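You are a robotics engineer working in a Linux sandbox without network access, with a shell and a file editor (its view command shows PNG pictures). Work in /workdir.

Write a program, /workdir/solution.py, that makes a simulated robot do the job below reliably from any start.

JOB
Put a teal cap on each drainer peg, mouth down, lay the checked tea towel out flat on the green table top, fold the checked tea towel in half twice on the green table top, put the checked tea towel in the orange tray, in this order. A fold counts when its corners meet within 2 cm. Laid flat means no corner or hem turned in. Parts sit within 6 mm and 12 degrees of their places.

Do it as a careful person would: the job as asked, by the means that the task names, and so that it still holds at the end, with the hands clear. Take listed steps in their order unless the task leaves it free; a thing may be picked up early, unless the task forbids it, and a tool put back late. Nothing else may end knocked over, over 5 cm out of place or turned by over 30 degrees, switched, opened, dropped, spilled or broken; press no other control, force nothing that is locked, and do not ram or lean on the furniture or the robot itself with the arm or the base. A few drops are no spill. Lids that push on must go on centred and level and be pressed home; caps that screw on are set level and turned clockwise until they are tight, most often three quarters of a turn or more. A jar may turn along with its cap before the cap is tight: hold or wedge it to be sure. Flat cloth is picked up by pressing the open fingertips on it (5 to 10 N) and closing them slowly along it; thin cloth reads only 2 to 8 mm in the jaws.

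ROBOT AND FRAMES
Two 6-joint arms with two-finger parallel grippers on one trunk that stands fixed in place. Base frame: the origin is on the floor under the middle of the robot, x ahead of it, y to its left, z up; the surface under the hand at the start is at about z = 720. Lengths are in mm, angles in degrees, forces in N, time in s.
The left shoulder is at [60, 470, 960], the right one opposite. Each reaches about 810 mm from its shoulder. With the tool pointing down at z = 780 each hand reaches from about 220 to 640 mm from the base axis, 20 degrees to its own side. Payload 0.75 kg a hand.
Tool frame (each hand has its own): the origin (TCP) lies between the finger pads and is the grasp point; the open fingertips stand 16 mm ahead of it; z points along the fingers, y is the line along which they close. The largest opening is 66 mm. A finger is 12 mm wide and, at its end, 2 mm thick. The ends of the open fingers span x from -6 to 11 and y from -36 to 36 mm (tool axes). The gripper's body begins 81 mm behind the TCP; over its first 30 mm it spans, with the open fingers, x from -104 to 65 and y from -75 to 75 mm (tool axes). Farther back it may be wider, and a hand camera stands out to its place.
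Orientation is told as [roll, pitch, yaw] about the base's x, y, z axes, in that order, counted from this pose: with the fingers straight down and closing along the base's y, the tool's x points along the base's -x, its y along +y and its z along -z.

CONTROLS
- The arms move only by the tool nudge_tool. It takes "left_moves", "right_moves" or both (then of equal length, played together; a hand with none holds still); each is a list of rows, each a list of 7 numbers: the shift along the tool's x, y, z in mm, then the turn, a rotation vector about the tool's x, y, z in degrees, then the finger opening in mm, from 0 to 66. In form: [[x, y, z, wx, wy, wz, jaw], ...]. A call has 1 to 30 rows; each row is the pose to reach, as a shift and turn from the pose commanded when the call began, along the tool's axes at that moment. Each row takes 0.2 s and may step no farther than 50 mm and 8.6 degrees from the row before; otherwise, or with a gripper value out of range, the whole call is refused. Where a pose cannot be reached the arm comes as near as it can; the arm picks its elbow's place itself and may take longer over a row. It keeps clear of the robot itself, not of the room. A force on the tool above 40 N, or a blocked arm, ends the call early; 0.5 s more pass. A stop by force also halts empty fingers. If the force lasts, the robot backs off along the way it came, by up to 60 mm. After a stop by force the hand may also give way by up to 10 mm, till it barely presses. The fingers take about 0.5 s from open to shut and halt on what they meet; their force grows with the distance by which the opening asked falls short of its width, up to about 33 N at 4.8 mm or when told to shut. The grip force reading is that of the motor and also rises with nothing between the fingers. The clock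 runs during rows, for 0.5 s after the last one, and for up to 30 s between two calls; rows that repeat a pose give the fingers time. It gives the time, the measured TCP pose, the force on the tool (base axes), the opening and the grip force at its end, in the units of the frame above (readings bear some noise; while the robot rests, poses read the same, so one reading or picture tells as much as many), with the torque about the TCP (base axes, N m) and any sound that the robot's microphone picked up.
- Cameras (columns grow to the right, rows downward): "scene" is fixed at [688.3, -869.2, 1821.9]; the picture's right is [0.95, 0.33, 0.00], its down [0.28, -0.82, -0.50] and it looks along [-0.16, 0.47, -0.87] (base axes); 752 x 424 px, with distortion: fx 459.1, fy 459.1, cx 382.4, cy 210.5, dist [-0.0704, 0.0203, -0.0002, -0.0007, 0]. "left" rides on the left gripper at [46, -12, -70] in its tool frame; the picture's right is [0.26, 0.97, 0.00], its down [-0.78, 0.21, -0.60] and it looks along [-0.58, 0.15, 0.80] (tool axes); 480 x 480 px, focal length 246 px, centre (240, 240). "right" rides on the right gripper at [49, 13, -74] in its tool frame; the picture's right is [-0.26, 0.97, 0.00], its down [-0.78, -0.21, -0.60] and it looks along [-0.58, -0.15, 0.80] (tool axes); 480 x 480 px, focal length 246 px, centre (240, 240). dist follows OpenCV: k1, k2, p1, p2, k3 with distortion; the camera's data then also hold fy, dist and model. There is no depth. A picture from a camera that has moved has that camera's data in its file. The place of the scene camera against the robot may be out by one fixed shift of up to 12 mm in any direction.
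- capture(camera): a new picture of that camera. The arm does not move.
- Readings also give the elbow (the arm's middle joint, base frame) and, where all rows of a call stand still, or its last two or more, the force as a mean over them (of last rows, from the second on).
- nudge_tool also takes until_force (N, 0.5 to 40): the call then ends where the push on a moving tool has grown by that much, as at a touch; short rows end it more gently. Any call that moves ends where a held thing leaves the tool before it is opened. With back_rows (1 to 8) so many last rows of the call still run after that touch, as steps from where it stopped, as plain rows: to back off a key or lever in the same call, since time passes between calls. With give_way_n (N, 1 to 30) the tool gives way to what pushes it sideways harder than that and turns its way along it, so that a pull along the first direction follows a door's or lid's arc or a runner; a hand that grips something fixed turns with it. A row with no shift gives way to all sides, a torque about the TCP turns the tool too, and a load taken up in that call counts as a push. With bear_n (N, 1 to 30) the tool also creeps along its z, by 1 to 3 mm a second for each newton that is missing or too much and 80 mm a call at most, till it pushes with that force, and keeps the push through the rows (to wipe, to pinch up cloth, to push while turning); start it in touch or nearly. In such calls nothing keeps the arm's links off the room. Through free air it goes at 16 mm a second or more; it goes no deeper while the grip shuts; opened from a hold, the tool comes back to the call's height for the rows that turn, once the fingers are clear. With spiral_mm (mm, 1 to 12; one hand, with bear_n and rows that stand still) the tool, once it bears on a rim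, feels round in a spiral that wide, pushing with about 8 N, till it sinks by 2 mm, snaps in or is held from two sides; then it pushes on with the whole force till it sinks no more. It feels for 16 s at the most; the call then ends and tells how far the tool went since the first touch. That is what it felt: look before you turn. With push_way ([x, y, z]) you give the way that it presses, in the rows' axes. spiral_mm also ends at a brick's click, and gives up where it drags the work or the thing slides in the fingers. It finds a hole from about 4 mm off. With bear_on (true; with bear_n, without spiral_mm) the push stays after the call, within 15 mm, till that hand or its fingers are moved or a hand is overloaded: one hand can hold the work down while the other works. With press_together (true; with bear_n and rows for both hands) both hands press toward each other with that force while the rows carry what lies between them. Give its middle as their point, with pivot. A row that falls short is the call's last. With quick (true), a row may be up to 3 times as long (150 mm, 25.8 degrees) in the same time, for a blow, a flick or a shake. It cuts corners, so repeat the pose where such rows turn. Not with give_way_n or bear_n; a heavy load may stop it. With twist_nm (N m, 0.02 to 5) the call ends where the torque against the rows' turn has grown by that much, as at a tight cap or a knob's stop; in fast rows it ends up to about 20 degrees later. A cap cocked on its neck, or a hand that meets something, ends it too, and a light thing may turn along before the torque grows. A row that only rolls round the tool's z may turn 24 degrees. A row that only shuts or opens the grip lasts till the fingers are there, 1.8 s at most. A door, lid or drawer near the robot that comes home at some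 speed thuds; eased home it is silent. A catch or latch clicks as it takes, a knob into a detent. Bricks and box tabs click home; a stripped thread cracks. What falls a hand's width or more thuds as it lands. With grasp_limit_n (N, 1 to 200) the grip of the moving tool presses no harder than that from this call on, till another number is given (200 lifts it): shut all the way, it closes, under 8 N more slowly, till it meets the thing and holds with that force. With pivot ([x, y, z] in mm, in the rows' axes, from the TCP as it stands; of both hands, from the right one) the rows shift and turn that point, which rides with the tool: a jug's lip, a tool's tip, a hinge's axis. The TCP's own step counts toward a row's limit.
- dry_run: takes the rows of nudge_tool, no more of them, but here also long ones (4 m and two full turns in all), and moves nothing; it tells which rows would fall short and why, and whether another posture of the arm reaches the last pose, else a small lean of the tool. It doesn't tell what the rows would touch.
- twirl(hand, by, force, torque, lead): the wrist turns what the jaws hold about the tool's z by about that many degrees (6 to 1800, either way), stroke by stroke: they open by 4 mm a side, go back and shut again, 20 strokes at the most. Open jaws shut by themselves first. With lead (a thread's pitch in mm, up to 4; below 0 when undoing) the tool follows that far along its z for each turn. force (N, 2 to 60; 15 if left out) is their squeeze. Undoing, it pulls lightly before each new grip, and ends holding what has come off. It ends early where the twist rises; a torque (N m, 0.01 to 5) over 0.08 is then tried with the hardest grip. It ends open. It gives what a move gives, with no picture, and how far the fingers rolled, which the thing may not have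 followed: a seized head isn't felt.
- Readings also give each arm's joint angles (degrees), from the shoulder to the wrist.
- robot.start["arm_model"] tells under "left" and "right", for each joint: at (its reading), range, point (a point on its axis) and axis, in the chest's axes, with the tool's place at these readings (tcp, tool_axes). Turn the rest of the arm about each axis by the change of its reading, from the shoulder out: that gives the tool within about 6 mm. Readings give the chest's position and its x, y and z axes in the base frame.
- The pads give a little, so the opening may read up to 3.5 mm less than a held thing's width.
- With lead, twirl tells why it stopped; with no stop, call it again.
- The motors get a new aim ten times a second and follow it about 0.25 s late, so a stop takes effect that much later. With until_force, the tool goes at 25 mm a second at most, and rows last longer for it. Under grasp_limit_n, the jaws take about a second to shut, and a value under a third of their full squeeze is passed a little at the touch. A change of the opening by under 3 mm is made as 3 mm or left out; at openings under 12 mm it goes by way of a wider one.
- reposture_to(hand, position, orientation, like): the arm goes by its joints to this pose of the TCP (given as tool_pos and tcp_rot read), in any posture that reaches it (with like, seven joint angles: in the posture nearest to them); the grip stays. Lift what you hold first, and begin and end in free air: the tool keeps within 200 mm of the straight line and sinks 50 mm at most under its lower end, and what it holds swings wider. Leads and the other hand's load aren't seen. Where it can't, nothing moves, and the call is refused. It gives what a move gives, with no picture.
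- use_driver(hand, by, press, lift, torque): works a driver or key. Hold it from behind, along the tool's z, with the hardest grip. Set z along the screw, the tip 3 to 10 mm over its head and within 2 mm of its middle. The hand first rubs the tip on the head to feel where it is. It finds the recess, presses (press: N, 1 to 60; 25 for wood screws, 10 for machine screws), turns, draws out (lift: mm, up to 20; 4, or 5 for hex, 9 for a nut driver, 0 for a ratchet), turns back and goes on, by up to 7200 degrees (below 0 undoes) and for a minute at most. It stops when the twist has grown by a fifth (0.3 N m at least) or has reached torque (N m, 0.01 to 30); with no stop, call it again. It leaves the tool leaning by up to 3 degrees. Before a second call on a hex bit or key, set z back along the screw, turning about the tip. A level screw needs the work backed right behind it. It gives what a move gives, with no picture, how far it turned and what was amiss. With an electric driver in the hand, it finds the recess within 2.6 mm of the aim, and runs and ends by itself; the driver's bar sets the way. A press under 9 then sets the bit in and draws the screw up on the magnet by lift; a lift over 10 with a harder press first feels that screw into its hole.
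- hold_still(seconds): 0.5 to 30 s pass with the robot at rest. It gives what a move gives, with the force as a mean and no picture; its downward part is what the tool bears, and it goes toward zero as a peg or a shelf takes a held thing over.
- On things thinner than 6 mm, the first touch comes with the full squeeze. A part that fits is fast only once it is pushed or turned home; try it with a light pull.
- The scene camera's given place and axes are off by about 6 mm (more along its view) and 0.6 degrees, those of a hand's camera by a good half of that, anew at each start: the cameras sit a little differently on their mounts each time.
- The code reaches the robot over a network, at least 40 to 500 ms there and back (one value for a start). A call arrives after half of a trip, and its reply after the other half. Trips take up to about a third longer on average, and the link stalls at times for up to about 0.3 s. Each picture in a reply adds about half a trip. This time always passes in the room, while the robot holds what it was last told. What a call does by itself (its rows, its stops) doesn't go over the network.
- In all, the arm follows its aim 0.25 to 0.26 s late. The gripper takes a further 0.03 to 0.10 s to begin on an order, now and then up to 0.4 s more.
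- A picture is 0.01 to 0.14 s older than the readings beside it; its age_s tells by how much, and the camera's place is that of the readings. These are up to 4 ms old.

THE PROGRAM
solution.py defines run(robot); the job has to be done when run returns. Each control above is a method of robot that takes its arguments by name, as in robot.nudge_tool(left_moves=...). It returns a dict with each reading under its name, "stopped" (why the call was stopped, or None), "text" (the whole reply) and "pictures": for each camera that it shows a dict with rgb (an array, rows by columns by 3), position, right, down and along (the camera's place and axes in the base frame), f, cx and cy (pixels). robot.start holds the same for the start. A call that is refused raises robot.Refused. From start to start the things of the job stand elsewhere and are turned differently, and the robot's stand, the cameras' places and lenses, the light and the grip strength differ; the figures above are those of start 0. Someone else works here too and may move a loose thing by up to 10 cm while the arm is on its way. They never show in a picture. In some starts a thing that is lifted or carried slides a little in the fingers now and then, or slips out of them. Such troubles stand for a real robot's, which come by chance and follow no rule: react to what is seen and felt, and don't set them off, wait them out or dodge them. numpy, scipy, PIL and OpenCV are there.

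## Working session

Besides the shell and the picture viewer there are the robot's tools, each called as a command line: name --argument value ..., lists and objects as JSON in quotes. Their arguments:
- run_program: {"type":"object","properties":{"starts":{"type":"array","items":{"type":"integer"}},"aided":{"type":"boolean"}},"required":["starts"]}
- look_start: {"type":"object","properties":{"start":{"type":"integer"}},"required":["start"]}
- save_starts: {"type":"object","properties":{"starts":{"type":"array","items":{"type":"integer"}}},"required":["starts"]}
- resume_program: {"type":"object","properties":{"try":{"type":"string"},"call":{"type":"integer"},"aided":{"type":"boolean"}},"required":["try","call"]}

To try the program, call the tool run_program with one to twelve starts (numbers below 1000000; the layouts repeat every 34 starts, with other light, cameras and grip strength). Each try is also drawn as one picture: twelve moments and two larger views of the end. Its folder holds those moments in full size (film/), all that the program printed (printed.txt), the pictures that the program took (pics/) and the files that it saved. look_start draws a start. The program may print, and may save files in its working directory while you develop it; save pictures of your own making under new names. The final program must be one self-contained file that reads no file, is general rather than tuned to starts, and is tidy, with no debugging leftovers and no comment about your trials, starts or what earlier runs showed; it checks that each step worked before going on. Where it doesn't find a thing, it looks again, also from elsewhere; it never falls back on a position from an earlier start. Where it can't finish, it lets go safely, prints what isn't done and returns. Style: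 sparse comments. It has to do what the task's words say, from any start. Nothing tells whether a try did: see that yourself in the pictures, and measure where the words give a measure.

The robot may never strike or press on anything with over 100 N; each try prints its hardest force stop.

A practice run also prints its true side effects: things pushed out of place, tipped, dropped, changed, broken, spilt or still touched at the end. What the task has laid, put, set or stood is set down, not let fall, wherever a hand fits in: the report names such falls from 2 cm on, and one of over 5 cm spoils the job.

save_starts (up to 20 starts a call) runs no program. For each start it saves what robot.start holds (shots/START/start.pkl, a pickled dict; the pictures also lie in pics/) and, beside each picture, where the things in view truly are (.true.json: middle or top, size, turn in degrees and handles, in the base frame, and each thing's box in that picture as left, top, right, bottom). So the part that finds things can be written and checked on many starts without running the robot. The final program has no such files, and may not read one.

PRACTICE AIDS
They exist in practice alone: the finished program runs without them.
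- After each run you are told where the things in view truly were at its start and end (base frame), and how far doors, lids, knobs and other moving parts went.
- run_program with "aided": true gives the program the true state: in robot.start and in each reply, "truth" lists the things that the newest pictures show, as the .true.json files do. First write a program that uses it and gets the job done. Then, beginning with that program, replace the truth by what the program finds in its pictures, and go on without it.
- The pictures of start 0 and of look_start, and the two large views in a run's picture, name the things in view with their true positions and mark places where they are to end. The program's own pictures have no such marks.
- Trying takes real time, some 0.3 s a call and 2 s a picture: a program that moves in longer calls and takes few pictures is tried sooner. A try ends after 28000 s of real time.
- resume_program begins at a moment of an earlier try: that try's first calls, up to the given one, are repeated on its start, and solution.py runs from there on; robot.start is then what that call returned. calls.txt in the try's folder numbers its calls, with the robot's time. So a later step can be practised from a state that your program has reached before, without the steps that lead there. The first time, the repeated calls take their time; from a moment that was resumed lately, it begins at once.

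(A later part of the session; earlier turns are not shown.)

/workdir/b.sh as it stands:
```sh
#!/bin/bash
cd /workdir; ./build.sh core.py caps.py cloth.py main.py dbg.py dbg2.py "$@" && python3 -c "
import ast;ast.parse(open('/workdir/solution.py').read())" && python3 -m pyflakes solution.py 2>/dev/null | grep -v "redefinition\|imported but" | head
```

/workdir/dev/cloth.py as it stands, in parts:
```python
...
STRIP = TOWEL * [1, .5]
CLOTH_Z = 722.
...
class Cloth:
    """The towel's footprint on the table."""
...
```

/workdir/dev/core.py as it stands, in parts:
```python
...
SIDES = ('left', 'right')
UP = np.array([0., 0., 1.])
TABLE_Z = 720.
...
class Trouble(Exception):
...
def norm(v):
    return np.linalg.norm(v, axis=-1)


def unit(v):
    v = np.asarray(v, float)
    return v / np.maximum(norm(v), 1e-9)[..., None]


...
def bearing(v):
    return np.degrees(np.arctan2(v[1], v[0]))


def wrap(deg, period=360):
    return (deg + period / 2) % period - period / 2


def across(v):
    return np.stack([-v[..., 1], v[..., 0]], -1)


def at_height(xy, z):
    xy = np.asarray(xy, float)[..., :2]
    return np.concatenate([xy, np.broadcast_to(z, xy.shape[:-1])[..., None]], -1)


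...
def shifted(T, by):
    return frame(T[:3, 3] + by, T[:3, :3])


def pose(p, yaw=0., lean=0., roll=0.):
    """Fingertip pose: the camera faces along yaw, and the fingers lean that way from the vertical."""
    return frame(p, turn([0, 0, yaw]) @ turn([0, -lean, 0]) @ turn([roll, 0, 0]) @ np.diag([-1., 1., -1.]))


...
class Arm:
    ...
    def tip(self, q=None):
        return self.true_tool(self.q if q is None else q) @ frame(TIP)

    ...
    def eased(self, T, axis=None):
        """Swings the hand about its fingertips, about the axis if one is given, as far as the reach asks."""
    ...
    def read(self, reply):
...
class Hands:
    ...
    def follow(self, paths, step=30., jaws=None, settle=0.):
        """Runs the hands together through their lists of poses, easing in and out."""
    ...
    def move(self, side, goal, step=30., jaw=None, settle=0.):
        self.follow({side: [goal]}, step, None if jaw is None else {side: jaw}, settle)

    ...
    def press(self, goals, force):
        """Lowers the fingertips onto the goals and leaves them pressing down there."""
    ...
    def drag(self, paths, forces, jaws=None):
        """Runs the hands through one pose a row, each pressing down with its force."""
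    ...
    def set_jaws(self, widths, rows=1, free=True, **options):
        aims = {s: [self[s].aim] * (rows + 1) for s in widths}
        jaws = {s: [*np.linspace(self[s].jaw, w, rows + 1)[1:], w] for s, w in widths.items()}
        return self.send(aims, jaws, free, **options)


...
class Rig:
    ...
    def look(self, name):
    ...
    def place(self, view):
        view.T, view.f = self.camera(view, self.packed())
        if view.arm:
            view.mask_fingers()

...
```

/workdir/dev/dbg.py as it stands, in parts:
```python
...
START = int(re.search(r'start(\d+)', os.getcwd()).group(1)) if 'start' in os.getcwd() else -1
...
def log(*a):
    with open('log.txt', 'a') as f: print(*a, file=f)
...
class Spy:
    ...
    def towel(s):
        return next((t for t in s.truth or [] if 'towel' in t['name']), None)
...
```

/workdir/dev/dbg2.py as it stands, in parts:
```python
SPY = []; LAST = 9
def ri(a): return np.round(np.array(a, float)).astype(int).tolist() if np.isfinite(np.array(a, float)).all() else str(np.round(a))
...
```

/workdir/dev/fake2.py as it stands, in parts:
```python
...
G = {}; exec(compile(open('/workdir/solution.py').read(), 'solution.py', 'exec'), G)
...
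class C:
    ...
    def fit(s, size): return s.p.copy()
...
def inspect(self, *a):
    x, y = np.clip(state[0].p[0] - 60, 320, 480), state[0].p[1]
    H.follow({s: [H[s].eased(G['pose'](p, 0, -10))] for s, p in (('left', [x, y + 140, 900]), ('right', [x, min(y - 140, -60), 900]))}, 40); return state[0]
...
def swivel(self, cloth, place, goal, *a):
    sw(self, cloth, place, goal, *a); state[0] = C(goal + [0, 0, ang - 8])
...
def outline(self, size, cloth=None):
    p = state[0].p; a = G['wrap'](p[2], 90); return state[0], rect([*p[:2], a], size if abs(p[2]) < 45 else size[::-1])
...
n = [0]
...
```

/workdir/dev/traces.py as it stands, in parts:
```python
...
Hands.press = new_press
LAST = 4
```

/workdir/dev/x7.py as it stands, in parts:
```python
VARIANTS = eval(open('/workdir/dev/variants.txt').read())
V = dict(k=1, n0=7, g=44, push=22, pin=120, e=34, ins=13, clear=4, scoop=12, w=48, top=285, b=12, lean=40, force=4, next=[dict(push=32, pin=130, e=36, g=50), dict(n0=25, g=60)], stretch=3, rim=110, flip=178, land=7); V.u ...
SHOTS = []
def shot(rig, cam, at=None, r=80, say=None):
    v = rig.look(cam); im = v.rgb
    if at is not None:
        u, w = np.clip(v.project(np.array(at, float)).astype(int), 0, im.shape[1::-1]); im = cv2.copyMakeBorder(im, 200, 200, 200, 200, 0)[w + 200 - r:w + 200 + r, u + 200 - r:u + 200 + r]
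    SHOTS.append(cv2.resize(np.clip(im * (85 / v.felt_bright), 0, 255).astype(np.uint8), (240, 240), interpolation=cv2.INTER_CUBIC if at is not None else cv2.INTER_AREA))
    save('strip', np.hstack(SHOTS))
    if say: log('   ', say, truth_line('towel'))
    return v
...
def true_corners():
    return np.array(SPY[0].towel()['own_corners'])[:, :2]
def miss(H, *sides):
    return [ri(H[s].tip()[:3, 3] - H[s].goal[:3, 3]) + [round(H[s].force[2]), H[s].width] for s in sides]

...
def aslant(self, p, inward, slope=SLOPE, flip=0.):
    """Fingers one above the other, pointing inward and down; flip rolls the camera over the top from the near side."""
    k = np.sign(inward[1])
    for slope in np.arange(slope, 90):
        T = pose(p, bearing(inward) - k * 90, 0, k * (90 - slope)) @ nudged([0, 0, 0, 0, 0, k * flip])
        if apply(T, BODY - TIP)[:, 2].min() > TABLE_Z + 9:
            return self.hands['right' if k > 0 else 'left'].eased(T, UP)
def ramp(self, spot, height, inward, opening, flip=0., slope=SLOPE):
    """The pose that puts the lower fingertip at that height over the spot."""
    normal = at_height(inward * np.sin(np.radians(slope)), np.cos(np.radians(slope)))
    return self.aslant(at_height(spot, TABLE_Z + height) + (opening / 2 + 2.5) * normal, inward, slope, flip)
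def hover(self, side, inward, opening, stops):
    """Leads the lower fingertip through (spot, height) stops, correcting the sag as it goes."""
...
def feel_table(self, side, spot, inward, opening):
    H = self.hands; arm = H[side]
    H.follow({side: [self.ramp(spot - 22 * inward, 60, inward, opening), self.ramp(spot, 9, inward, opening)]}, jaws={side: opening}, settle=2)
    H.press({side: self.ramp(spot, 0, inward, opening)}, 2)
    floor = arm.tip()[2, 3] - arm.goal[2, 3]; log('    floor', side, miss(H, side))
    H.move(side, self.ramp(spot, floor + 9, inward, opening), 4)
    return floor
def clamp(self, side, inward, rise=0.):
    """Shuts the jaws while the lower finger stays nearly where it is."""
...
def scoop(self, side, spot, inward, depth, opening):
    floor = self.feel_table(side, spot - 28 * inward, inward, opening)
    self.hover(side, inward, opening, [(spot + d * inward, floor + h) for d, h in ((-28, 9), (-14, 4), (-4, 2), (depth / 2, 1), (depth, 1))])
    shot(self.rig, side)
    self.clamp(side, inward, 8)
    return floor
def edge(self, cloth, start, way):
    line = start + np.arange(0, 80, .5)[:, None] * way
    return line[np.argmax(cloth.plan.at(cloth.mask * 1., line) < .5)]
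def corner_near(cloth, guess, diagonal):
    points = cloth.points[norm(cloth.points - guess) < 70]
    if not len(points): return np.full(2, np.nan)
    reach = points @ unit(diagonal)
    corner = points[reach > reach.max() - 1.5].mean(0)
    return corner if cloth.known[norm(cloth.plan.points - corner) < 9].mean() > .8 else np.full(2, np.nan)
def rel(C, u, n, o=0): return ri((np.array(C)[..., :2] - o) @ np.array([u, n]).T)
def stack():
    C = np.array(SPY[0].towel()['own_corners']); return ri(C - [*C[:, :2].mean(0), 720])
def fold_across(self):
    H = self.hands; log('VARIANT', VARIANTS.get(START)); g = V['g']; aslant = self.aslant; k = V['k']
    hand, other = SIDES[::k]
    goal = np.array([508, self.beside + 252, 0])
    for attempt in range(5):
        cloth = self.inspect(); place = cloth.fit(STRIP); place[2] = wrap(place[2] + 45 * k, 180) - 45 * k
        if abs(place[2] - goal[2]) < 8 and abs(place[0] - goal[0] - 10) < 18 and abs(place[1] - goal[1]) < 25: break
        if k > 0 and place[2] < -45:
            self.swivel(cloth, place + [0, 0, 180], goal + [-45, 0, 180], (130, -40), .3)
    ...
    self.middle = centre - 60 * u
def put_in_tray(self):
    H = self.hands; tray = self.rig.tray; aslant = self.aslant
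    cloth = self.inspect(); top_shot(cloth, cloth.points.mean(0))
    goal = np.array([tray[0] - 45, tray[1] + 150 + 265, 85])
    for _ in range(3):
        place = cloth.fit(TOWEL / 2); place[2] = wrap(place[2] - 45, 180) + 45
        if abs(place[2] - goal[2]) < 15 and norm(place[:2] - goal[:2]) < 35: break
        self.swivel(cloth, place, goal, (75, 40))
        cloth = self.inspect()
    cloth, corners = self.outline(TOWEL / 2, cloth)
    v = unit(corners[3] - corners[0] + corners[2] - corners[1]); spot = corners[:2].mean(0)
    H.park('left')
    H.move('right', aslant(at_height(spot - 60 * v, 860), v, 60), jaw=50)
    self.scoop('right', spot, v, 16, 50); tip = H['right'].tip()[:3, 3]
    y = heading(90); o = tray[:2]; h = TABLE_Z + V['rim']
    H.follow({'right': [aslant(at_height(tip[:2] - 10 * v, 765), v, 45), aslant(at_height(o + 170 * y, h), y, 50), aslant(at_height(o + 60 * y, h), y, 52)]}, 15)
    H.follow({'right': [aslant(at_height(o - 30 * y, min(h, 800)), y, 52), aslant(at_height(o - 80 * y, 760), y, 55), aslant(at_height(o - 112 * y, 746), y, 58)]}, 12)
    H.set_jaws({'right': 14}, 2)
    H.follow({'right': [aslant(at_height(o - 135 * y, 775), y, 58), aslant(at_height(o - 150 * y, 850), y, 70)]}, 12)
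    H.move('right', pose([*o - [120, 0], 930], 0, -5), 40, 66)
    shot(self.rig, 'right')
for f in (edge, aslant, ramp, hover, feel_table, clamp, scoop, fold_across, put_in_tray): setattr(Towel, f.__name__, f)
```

View /workdir/v/m.png

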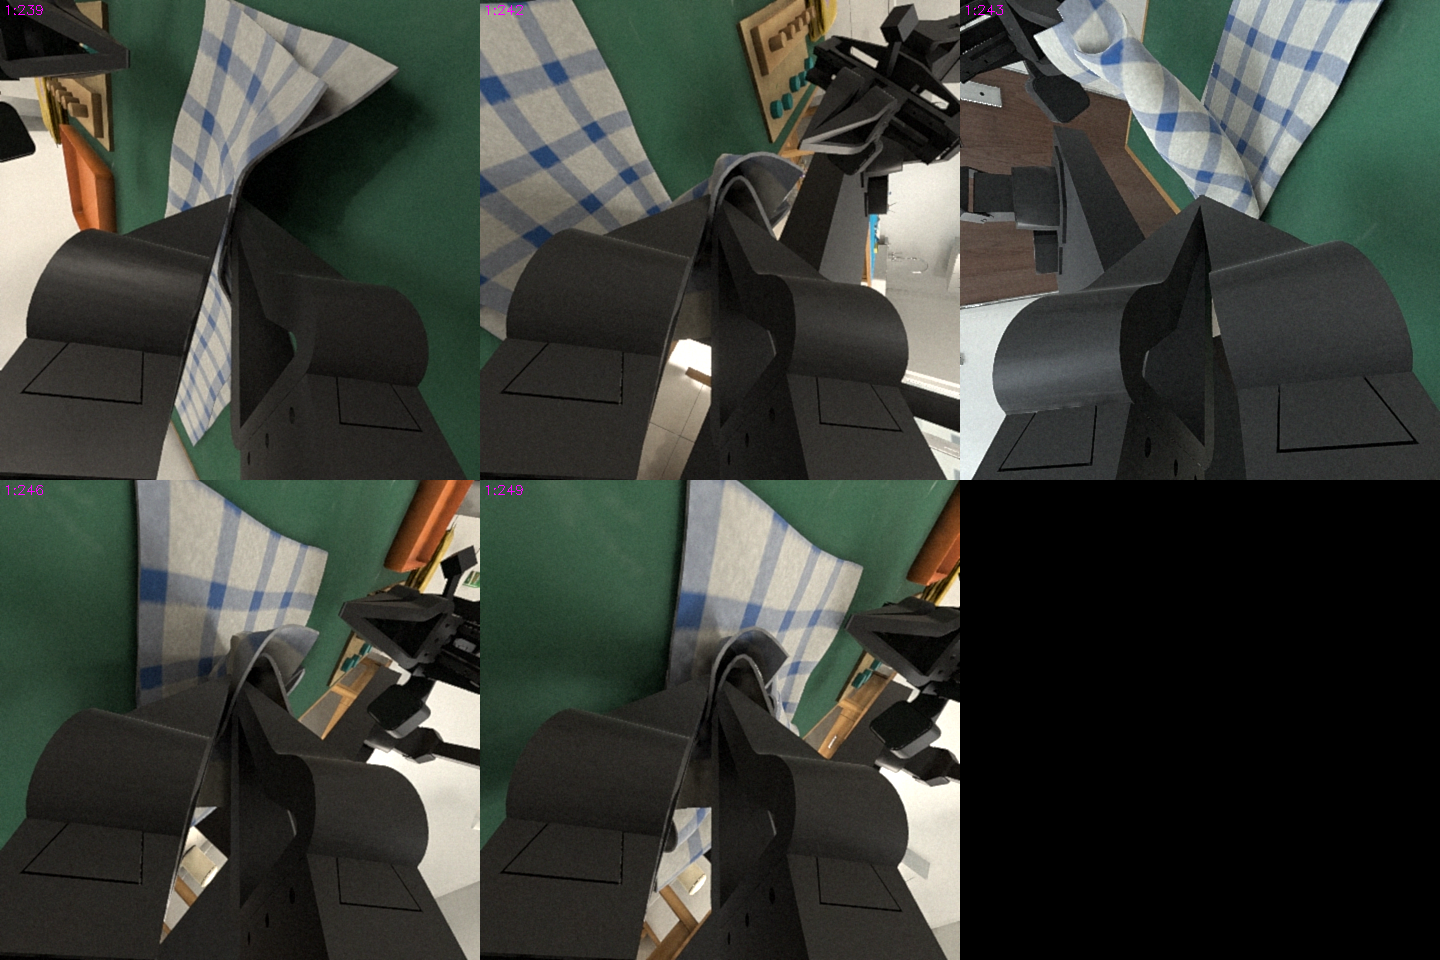

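```bash
cd /workdir
python3 - <<'E'
s=open('/workdir/dev/x7.py').read()
a=s.index("V = dict("); b=s.index("\n",a)
s=s[:a]+"V = dict(g=30, gc=32, b=50, outer=-7, w0=48, force=8, roll=2, lean0=0, lean=38, lift=12, e=30, ins=22, clear=4, scoop=13, w=50, top=285, next=[dict(outer=7, w0=50), dict(b=35, lift=22)], stretch=3, rim=110, flip=178, land=7, back=5); V.update(VARIANTS.get(START, {}))"+s[b:]
a=s.index("def fold_across"); b=s.index("def put_in_tray")
new='''def gather(self, side, start, way, force):
    """Shuts the pressed jaws so that the finger ahead along the way stays where it is."""
    H = self.hands; arm = H[side]; w = arm.jaw
    for _ in range(3):
        H.press({side: shifted(start, (w - arm.jaw) / 2 * way)}, force)
        jaws = np.linspace(arm.jaw, 0, int(arm.jaw / 5) + 2)[1:]
        H.drag({side: [shifted(start, (w - j) / 2 * way) for j in jaws]}, {side: force}, {side: list(jaws)})
        if arm.width < 8: break
        arm.jaw = min(arm.width, 66)
    H.set_jaws({side: 0}, 1, free=False, grasp_limit_n=200); arm.jaw = 0
def zs(): return [round(c[2] - 720) for c in SPY[0].towel()['own_corners']]
def fold_across(self):
    H = self.hands; log('VARIANT', VARIANTS.get(START)); aslant = self.aslant
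    hand, other = SIDES
    goal = np.array([508, self.beside + 252, 0])
    for attempt in range(5):
        cloth = self.inspect(); place = cloth.fit(STRIP); place[2] = wrap(place[2] + 45, 180) - 45
        if abs(place[2] - goal[2]) < 8 and abs(place[0] - goal[0] - 13) < 14 and abs(place[1] - goal[1]) < 25: break
        if place[2] < -45:
            self.swivel(cloth, place + [0, 0, 180], goal + [-45, 0, 180], (130, -40), .3)
        else:
            self.swivel(cloth, place, goal + [12, 0, 0], (130, 40))
    for attempt in range(3):
        if attempt: V.update(V['next'][attempt - 1]); cloth = None
        cloth, corners = self.outline(STRIP, cloth); C0 = true_corners(); g = V['g']
        u = unit(corners[1] - corners[0] + corners[2] - corners[3]); v = n = across(u); U, N = at_height(u, 0), at_height(n, 0)
        i = np.argsort(C0 @ u); off = self.rig.board[:2] - SPY[0].board
        rough = dict(zip(SIDES, corners[[3, 0]]))
        H.follow({s: [aslant(at_height(rough[s] + 55 * u + j * 55 * v, 850), -j * v, 60)] for s, j in zip(SIDES, (1, -1))}, jaws={'left': 66, 'right': 66})
        views = {s: self.rig.look(s) for s in SIDES}
        corner = corner_near(Cloth([views[hand]], self.rig), rough[hand], n - u)
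        tube = Cloth([views[other]], self.rig, 727); bend = corner_near(tube, rough[other], -n - u)
        log('  TRY', attempt, 'near', rel(corner, u, n, C0[i[0]] + off), 'bend', rel(bend, u, n, corner), rel(C0[i[1]] - C0[i[0]], u, n), ri(corner))
        if not np.isfinite(corner).all(): corner = C0[i[0]] + off
        if not np.isfinite(bend).all(): bend = corner + 10 * u - 157 * n
        end = self.edge(Cloth(list(views.values()), self.rig), corner + 40 * u - V['b'] * n, -u)
        if norm(end - corner + V['b'] * n) > 10: end = corner - V['b'] * n
        w, w0, c = V['w'], V['w0'], V['clear']
        start = pose(at_height(end + (V['outer'] + w0 / 2) * u, CLOTH_Z), bearing(n), V['lean0'], -V['roll']); start = H[other].eased(start, U)
        pinched = end + (V['outer'] + w0) * u; mouth = corner + ((pinched - corner) @ u + V['e']) * u
        H.follow({other: [shifted(start, 80 * UP), shifted(start, 10 * UP)], hand: [self.ramp(mouth + 130 * n, 90, -n, w)] * 2}, jaws={other: w0, hand: w}, settle=1.5)
        self.gather(other, start, U, V['force']); shut = miss(H, other)
        shot(self.rig, other, [*pinched, 730], 90)
        up = pose(at_height(pinched + 4 * u, CLOTH_Z + V['lift']), bearing(n), V['lean'])
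        H.follow({other: [shifted(H[other].tip(), 6 * UP), up]}, 8, settle=2)
        floor = {hand: self.feel_table(hand, mouth + 32 * n, -n, w)}; f = floor[hand]
        shot(self.rig, hand, [*mouth, 735], 130); C = true_corners()
        log('    shut', shut, 'lean', round(np.degrees(np.arccos(-start[2, 2]))), 'end', rel(end, u, n, corner), 'raised', rel(C[i[:2]], u, n, corner - off), np.array(zs())[i[:2]], H[other].width)
        self.hover(hand, -n, w, [(mouth - d * n, f + h) for d, h in ((-32, 9), (-8, c + 1), (V['ins'], c))])
        shot(self.rig, hand, [*mouth, 735], 150)
        jaws = [8, 16, 24, 32, 40]
        H.drag({other: [shifted(up, -j / 2 * U) for j in jaws]}, {other: 0}, {other: jaws})
        away = shifted(up, -18 * U)
        H.follow({other: [shifted(away, -50 * up[:3, 2] + 15 * UP), aslant(at_height(bend + 45 * u - 45 * n, 850), n, 60)]}, 20, {other: 44})
        shot(self.rig, hand, [*mouth, 735], 150); C = true_corners()
        log('    freed', rel(C[i[:2]], u, n, corner - off), np.array(zs())[i[:2]])
        spot = corner + g * u - 17 * n; last = mouth - V['ins'] * n
        self.hover(hand, -n, w, [(last, f + c), ((last + spot) / 2, f + c + 1), (spot, f + c + 1)])
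        self.clamp(hand, -n, 1)
        held = H[hand].tip(); shot(self.rig, hand, held[:3, 3], 150); C = true_corners(); Z = np.array(zs())[i[:2]]
        log('    one', rel(C[i[:2]], u, n, corner - off), 'tip', rel(H[hand].tip()[:2, 3], u, n, corner), 'z', Z, H[hand].width)
        H.move(hand, shifted(held, 25 * UP), 10); shot(self.rig, hand)
        Z = np.array(zs())[i[:2]]; log('    lifted', Z)
        if Z.min() > 14: break
        H.move(hand, held, 10)
        H.drag({hand: [self.ramp(spot, f + 4, -n, w) for w in (5, 10, 15)]}, {hand: 0}, {hand: [5, 10, 15]})
        H.follow({hand: [self.ramp(spot + 30 * n, f + 6, -n, 15), self.ramp(spot + 60 * n, 90, -n, 15)]}, 12)
    else:
        raise Trouble('no scoop')
    H.move(hand, shifted(held, 4 * UP), 10)
    for deeper in (0, 5, 8):
        crease = self.edge(Cloth([self.rig.look(other)], self.rig, 727), bend + V['gc'] * u + 40 * n, -n)
        floor[other] = self.scoop(other, crease, n, V['scoop'] + deeper, 44)
        log('    crease', rel(crease, u, n, bend), H[other].width)
        if H[other].width > 1: break
        H.move(other, aslant(at_height(bend + 45 * u - 45 * n, 850), n, 60), 20, 44)
    tips = {s: H[s].tip()[:2, 3] for s in SIDES}; inward = {hand: -n, other: n}
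    tips[hand] = tips[hand] + 2 * n; tips[other] = crease + (V['scoop'] + deeper) * n
    def both(way, u=u):
        return {s: [aslant(at_height(tips[s] + a * u, TABLE_Z + h), -j * across(u), slope, flip) for a, h, flip, slope in way] for s, j in zip(SIDES, (1, -1))}
    H.follow(both([(0, 50, 0, 38)]), 12)
    shot(self.rig, hand); log('    up', stack(), [H[s].width for s in SIDES])
    pull = 292 - min(p[0] for p in tips.values())
    H.follow(both([(max(pull, 0) + 8, 130, 45, 22), (pull, V['top'], 85, 15)]), 20)
    s = pull + 463 - g - V['top'] + 80; c = s - 231; r = 231 - g - 7
    H.follow(both([(c + 10, r + 6, 100, 15), (c + r * .5, r * .87, 125, 25), (c + r * .7, r * .7, 145, 30)]), 20)
    views = [shot(self.rig, j) for j in SIDES]; C = true_corners()
    guess = corner + (g + s) * u
    far = corner_near(Cloth(views, self.rig, 723), guess, u + n); end = corner_near(Cloth(views, self.rig, 727), guess - 157 * n, u - n)
    true = C[i[3]] + off
    log('    far', ri(far), 'err', rel(far, u, n, true), 'guess err', rel(guess, u, n, true), 'end', rel(end, u, n, far), 'pair', stack())
    far = true
    if not norm(end - far + 157 * n + 6 * u) < 25: end = far - 157 * n - 6 * u
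    a, b = unit(bend - corner), unit(end - far)
    M = np.outer(b, a) - np.outer(across(b), across(a))
    tips = {s: far + M @ (p - corner) for s, p in tips.items()}; u = -M @ u; v = across(u); tips = {s: p - V['back'] * u for s, p in tips.items()}
    H.follow(both([(-18, 70, V['flip'], 35), (-5, 40, V['flip'], 38)], u), 12)
    [shot(self.rig, j) for j in SIDES]; log('    pre', rel(true_corners()[i], u, v, far - off), np.array(zs())[i], 'turn', round(bearing(u) - bearing(n) + 90))
    def down(s, j, w=0, out=0, up=0): return self.ramp(tips[s] + j * out * v, floor[s] + V['land'] + up + (10 if s == other else 0), -j * v, w, V['flip'], 38 if s == other else 42)
    H.follow({s: [down(s, j)] for s, j in zip(SIDES, (1, -1))}, 8, settle=1.2)
    shot(self.rig, hand); log('    down', rel(true_corners()[i], u, v, far - off), np.array(zs())[i], miss(H, *SIDES))
    jaws = [5, 10, 15]
    H.drag({s: [down(s, j, w) for w in jaws] for s, j in zip(SIDES, (1, -1))}, dict.fromkeys(SIDES, 0), {s: jaws for s in SIDES})
    H.follow({s: [down(s, j, 15, 25, 2), down(s, j, 15, 50, 60)] for s, j in zip(SIDES, (1, -1))}, 10)
    shot(self.rig, hand); log('    LAID', rel(true_corners()[i], u, v, far - off), np.array(zs())[i])
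    centre = (tips['left'] + tips['right']) / 2
    H.follow({s: [aslant(at_height(centre + j * 150 * v, 900), -j * v, slope, f) for f, slope in ((150, 40), (100, 60), (50, 70), (0, 70))] for s, j in zip(SIDES, (1, -1))})
    self.middle = centre - 60 * u
'''
s=s[:a]+new+s[b:]
s=s.replace("for f in (edge,","for f in (gather, edge,")
open('/workdir/dev/x8.py','w').write(s)
E
cat > dev/variants.txt <<'E'
{1:dict(), 2:dict(outer=7, w0=50, next=[dict(outer=-7,w0=48), dict(b=35, lift=22)]), 3:dict(b=35), 4:dict(b=65, lift=20), 5:dict(outer=7, b=35, w0=44, next=[dict(outer=-7,w0=48), dict(b=50, lift=22)]), 6:dict(lift=24, e=34),
 7:dict(w0=40, b=45), 8:dict(outer=7, b=65, w0=50, lift=22, next=[dict(outer=-7,w0=48), dict(b=35, lift=22)]), 9:dict(lean0=20, lift=20), 10:dict(force=5, w0=44, lift=18), 11:dict(outer=7, w0=42, lift=18, e=26, next=[dict(outer=-7,w0=48), dict(b=35, lift=22)]), 15:dict(b=25, lift=16, lean=42, e=36)}
E
sed -i '$ s/LAST = 4/LAST = 9/' dev/traces.py; ./b.sh x8.py; cat dev/fake2.py | head -60
```

```text
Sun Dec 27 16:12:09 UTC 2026
# offline kinematic test of fold_across + put_in_tray with ideal perception. usage: fake2.py TRY [angle]
import sys, os, runpy, numpy as np, pickle, traceback
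base = sys.argv[1]; ang = float(sys.argv[2]) if len(sys.argv) > 2 else 8
d = '/tmp/fake_start' + base.split('start')[-1]; os.makedirs(d, exist_ok=True); os.chdir(d); os.system('rm -f *.txt *.jpg')
G = {}; exec(compile(open('/workdir/solution.py').read(), 'solution.py', 'exec'), G)
R = G['load_rec']('/workdir/runs/%s/rec.pkl' % base)
class Fake:
    Refused = RuntimeError
    def __init__(s):
        s.old = R[:20]; s.start = R[0][2]; s.t = 0
        s.arms = {k: G['Arm'](k, s.start) for k in G['SIDES']}
        s.last = dict([r[2] for r in s.old if 'left_width' in r[2]][-1])
        for a in s.arms.values(): a.read(s.last)
        s.lo = {k: np.full(6, 999.) for k in s.arms}; s.hi = {k: np.full(6, -999.) for k in s.arms}
    def capture(s, camera): return [r[2] for r in s.old if r[1].get('camera') == camera][-1]
    def nudge_tool(s, **k):
        for side, a in s.arms.items():
            if side + '_moves' in k:
                T0 = a.chain(a.q)[0]; prev = np.zeros(6); assert len(k[side + '_moves']) <= 30; n = len(k[side + '_moves'])
                for r in k[side + '_moves']:
                    assert np.linalg.norm(np.array(r[:3]) - prev[:3]) <= 50 and 0 <= r[6] <= 66, r
                    assert np.linalg.norm(G['rotvec'](G['turn'](prev[3:6]).T @ G['turn'](r[3:6]))) <= 8.6, r
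                    prev = np.array(r[:6]); q0 = a.q; a.q = a.solve(T0 @ G['nudged'](r), a.q, True)
                    if np.abs(a.q - q0).max() > 22: print('fast joint', side, q0.round(), a.q.round())
                    s.lo[side] = np.minimum(s.lo[side], a.q); s.hi[side] = np.maximum(s.hi[side], a.q)
                s.last[side + '_joint angles'] = np.insert(a.q, 2, 0); s.last[side + '_tool_pos'] = a.chain(a.q)[0][:3, 3]; s.last[side + '_width'] = max(r[6], 2.3)
        s.t += .2 * n + .7; s.last['stopped'] = None; s.last['text'] = ''
        return dict(s.last)
F = Fake(); spy = G['Spy'](F); G['SPY'].append(spy); H = G['Hands'](spy); rig = G['Rig'](spy, H)
cache = '/tmp/cal_%s.pkl' % base
if os.path.exists(cache):
    x, rig.tray = pickle.load(open(cache, 'rb')); rig.unpack(x); spy.n = 19
    for a in H.arms.values(): a.read(F.last); a.aim = a.q.copy()
else:
    rig.survey(); pickle.dump((rig.packed(), rig.tray), open(cache, 'wb'))
tw = G['Towel'](H, rig); rect = G['rectangle']; print('near', round(tw.near), 'beside', round(tw.beside))
class C:
    def __init__(s, p): s.p = np.array(p, float); s.points = s.p[None, :2]
    def fit(s, size): return s.p.copy()
    def change(s, o): return 0
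state = [C([400, tw.beside + 325, 90])]
def inspect(self, *a):
    x, y = np.clip(state[0].p[0] - 60, 320, 480), state[0].p[1]
    H.follow({s: [H[s].eased(G['pose'](p, 0, -10))] for s, p in (('left', [x, y + 140, 900]), ('right', [x, min(y - 140, -60), 900]))}, 40); return state[0]
T = G['Towel']; T.inspect = inspect; T.glance = lambda s: state[0]
sw = T.swivel
def swivel(self, cloth, place, goal, *a):
    sw(self, cloth, place, goal, *a); state[0] = C(goal + [0, 0, ang - 8])
T.swivel = swivel
def outline(self, size, cloth=None):
    p = state[0].p; a = G['wrap'](p[2], 90); return state[0], rect([*p[:2], a], size if abs(p[2]) < 45 else size[::-1])
T.outline = outline
class CC:
    def __init__(s, *a): pass
    def corners(s, a): return outline(0, G['STRIP'])[1]
G['Cloth'] = CC; T.edge = lambda s, c, p, w: p + 40 * w; rig.look = lambda k: None
G['shot'] = G['top_shot'] = lambda *a, **k: None; G['corner_near'] = lambda c, g, d: g; G['stack'] = lambda: 0
n = [0]
def tc():
    n[0] += 1; return outline(0, G['STRIP'])[1][[0, 1, 1, 0] if G['V']['k'] < 0 else [3, 2, 2, 3]] + [[0, 0], [-12, 0], [0, 0], [12, 0]] - [0 if n[0] < 3 else 225, 0]
```

```bash
cd /workdir && tail -n +60 dev/fake2.py
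```

```text
    n[0] += 1; return outline(0, G['STRIP'])[1][[0, 1, 1, 0] if G['V']['k'] < 0 else [3, 2, 2, 3]] + [[0, 0], [-12, 0], [0, 0], [12, 0]] - [0 if n[0] < 3 else 225, 0]
G['true_corners'] = tc; spy.towel = lambda: dict(own_corners=[[0,0,730]]*4)
try:
    tw.fold_across(); print('t', F.t); state[0] = C([440, tw.beside + 262, ang]); tw.put_in_tray(); print('t', F.t)
except Exception: print(traceback.format_exc()[-700:])
for k in F.lo: print(k, F.lo[k].round(), F.hi[k].round())
```

```bash
cd /workdir && python3 - <<'E'
s=open('dev/fake2.py').read()
s=s.replace("[[0, 1, 1, 0] if G['V']['k'] < 0 else [3, 2, 2, 3]]","[[3, 2, 2, 3]]").replace("[0 if n[0] < 3 else 225, 0]","[0 if n[0] < 5 else 225, 0]").replace("[[0,0,730]]*4","[[0,0,740]]*4")
open('dev/fake2.py','w').write(s)
E
for a in "027_start15 8" "027_start6 8" "031_start7 8" "032_start3 2" "032_start9 14"; do python3 dev/fake2.py $a 2>&1 | tail -8; done
```

```text
near 213 beside -200
t 140.39999999999995
t 198.29999999999993
left [  9.  -8.  46.   1.  26. -72.] [ 53.  65. 135. 116.  89. 145.]
right [ -15.    9.   43.  -10.   24. -106.] [ 65.  68. 122. 123.  92. 155.]
near 258 beside -249
t 133.59999999999997
t 190.79999999999995
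left [ 11.  -8.  46.  -0.  25. -62.] [ 58.  66. 130. 118.  94. 153.]
right [ -17.    6.   45.  -11.   22. -115.] [ 66.  67. 127. 112.  95. 151.]
near 206 beside -199
t 131.89999999999998
t 188.7
left [ 10.  -9.  49.   1.  22. -69.] [ 54.  65. 138. 114.  86. 147.]
right [ -15.   11.   42.  -11.   24. -105.] [ 65.  68. 120. 120.  92. 156.]
    aims[side] = self[side].aims(self[side].joint_path(poses))
                                 ~~~~~~~~~~~~~~~~~~~~~^^^^^^^
  File "solution.py", line 229, in joint_path
    raise Trouble('the %s hand cannot reach %s' % (self.side, T[:3, 3].round()))
Trouble: the right hand cannot reach [329. 106. 700.]

left [  7.   9.  47.   1.  24. -42.] [ 53.  65. 123.  68.  86. 102.]
right [  34.   22.   41.  -10.   27. -110.] [ 66.  69. 106.  32.  93. 106.]
    miss = arm.joint_path([shifted(arm.tip(), off)])[0] - arm.q
           ~~~~~~~~~~~~~~^^^^^^^^^^^^^^^^^^^^^^^^^^^
  File "solution.py", line 229, in joint_path
    raise Trouble('the %s hand cannot reach %s' % (self.side, T[:3, 3].round()))
Trouble: the right hand cannot reach [492.  15. 723.]

left [ 19.  -1.  46.  -0.  25. -70.] [ 55.  66. 137. 125.  87. 140.]
right [  34.   12.   47.  -11.   28. -107.] [ 63.  67. 119. 106.  93. 173.]
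```

```bash
cd /workdir && python3 - <<'E'
s=open('dev/x8.py').read()
s=s.replace("-j * across(u), slope, flip) for a, h","-j * across(u), slope, min(flip, 170 + 8 * (j > 0))) for a, h")
s=s.replace("-j * v, w, V['flip'], 38 if","-j * v, w, 170 + 8 * (j > 0), 38 if")
open('dev/x8.py','w').write(s)
E
./b.sh x8.py; for a in "032_start9 14" "032_start1 3" "032_start6 14"; do python3 dev/fake2.py $a 2>&1 | tail -5; done
```

```text
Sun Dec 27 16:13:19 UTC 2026
near 209 beside -197
t 133.39999999999998
t 189.79999999999998
left [ 11.  -8.  48.  -1.  25. -71.] [ 55.  65. 139. 124.  87. 145.]
right [ -14.   13.   45.  -11.   28. -107.] [ 63.  67. 117. 105.  93. 165.]
fast joint right [ 47.  24. 114.  69.  25.  -6.] [ 47.  27. 118.  95.  26. -34.]
t 145.49999999999994
t 207.09999999999997
left [ 10.  -8.  47.   1.  25. -67.] [ 55.  65. 133. 102.  88. 151.]
right [ -16.    9.   42.  -10.   22. -107.] [ 65.  67. 123. 136.  93. 157.]
near 258 beside -249
t 135.79999999999998
t 192.79999999999998
left [ 11.  -7.  44.   0.  25. -65.] [ 58.  67. 130. 130.  94. 148.]
right [ -17.    7.   46.  -11.   27. -114.] [ 65.  67. 125. 100.  95. 151.]
```

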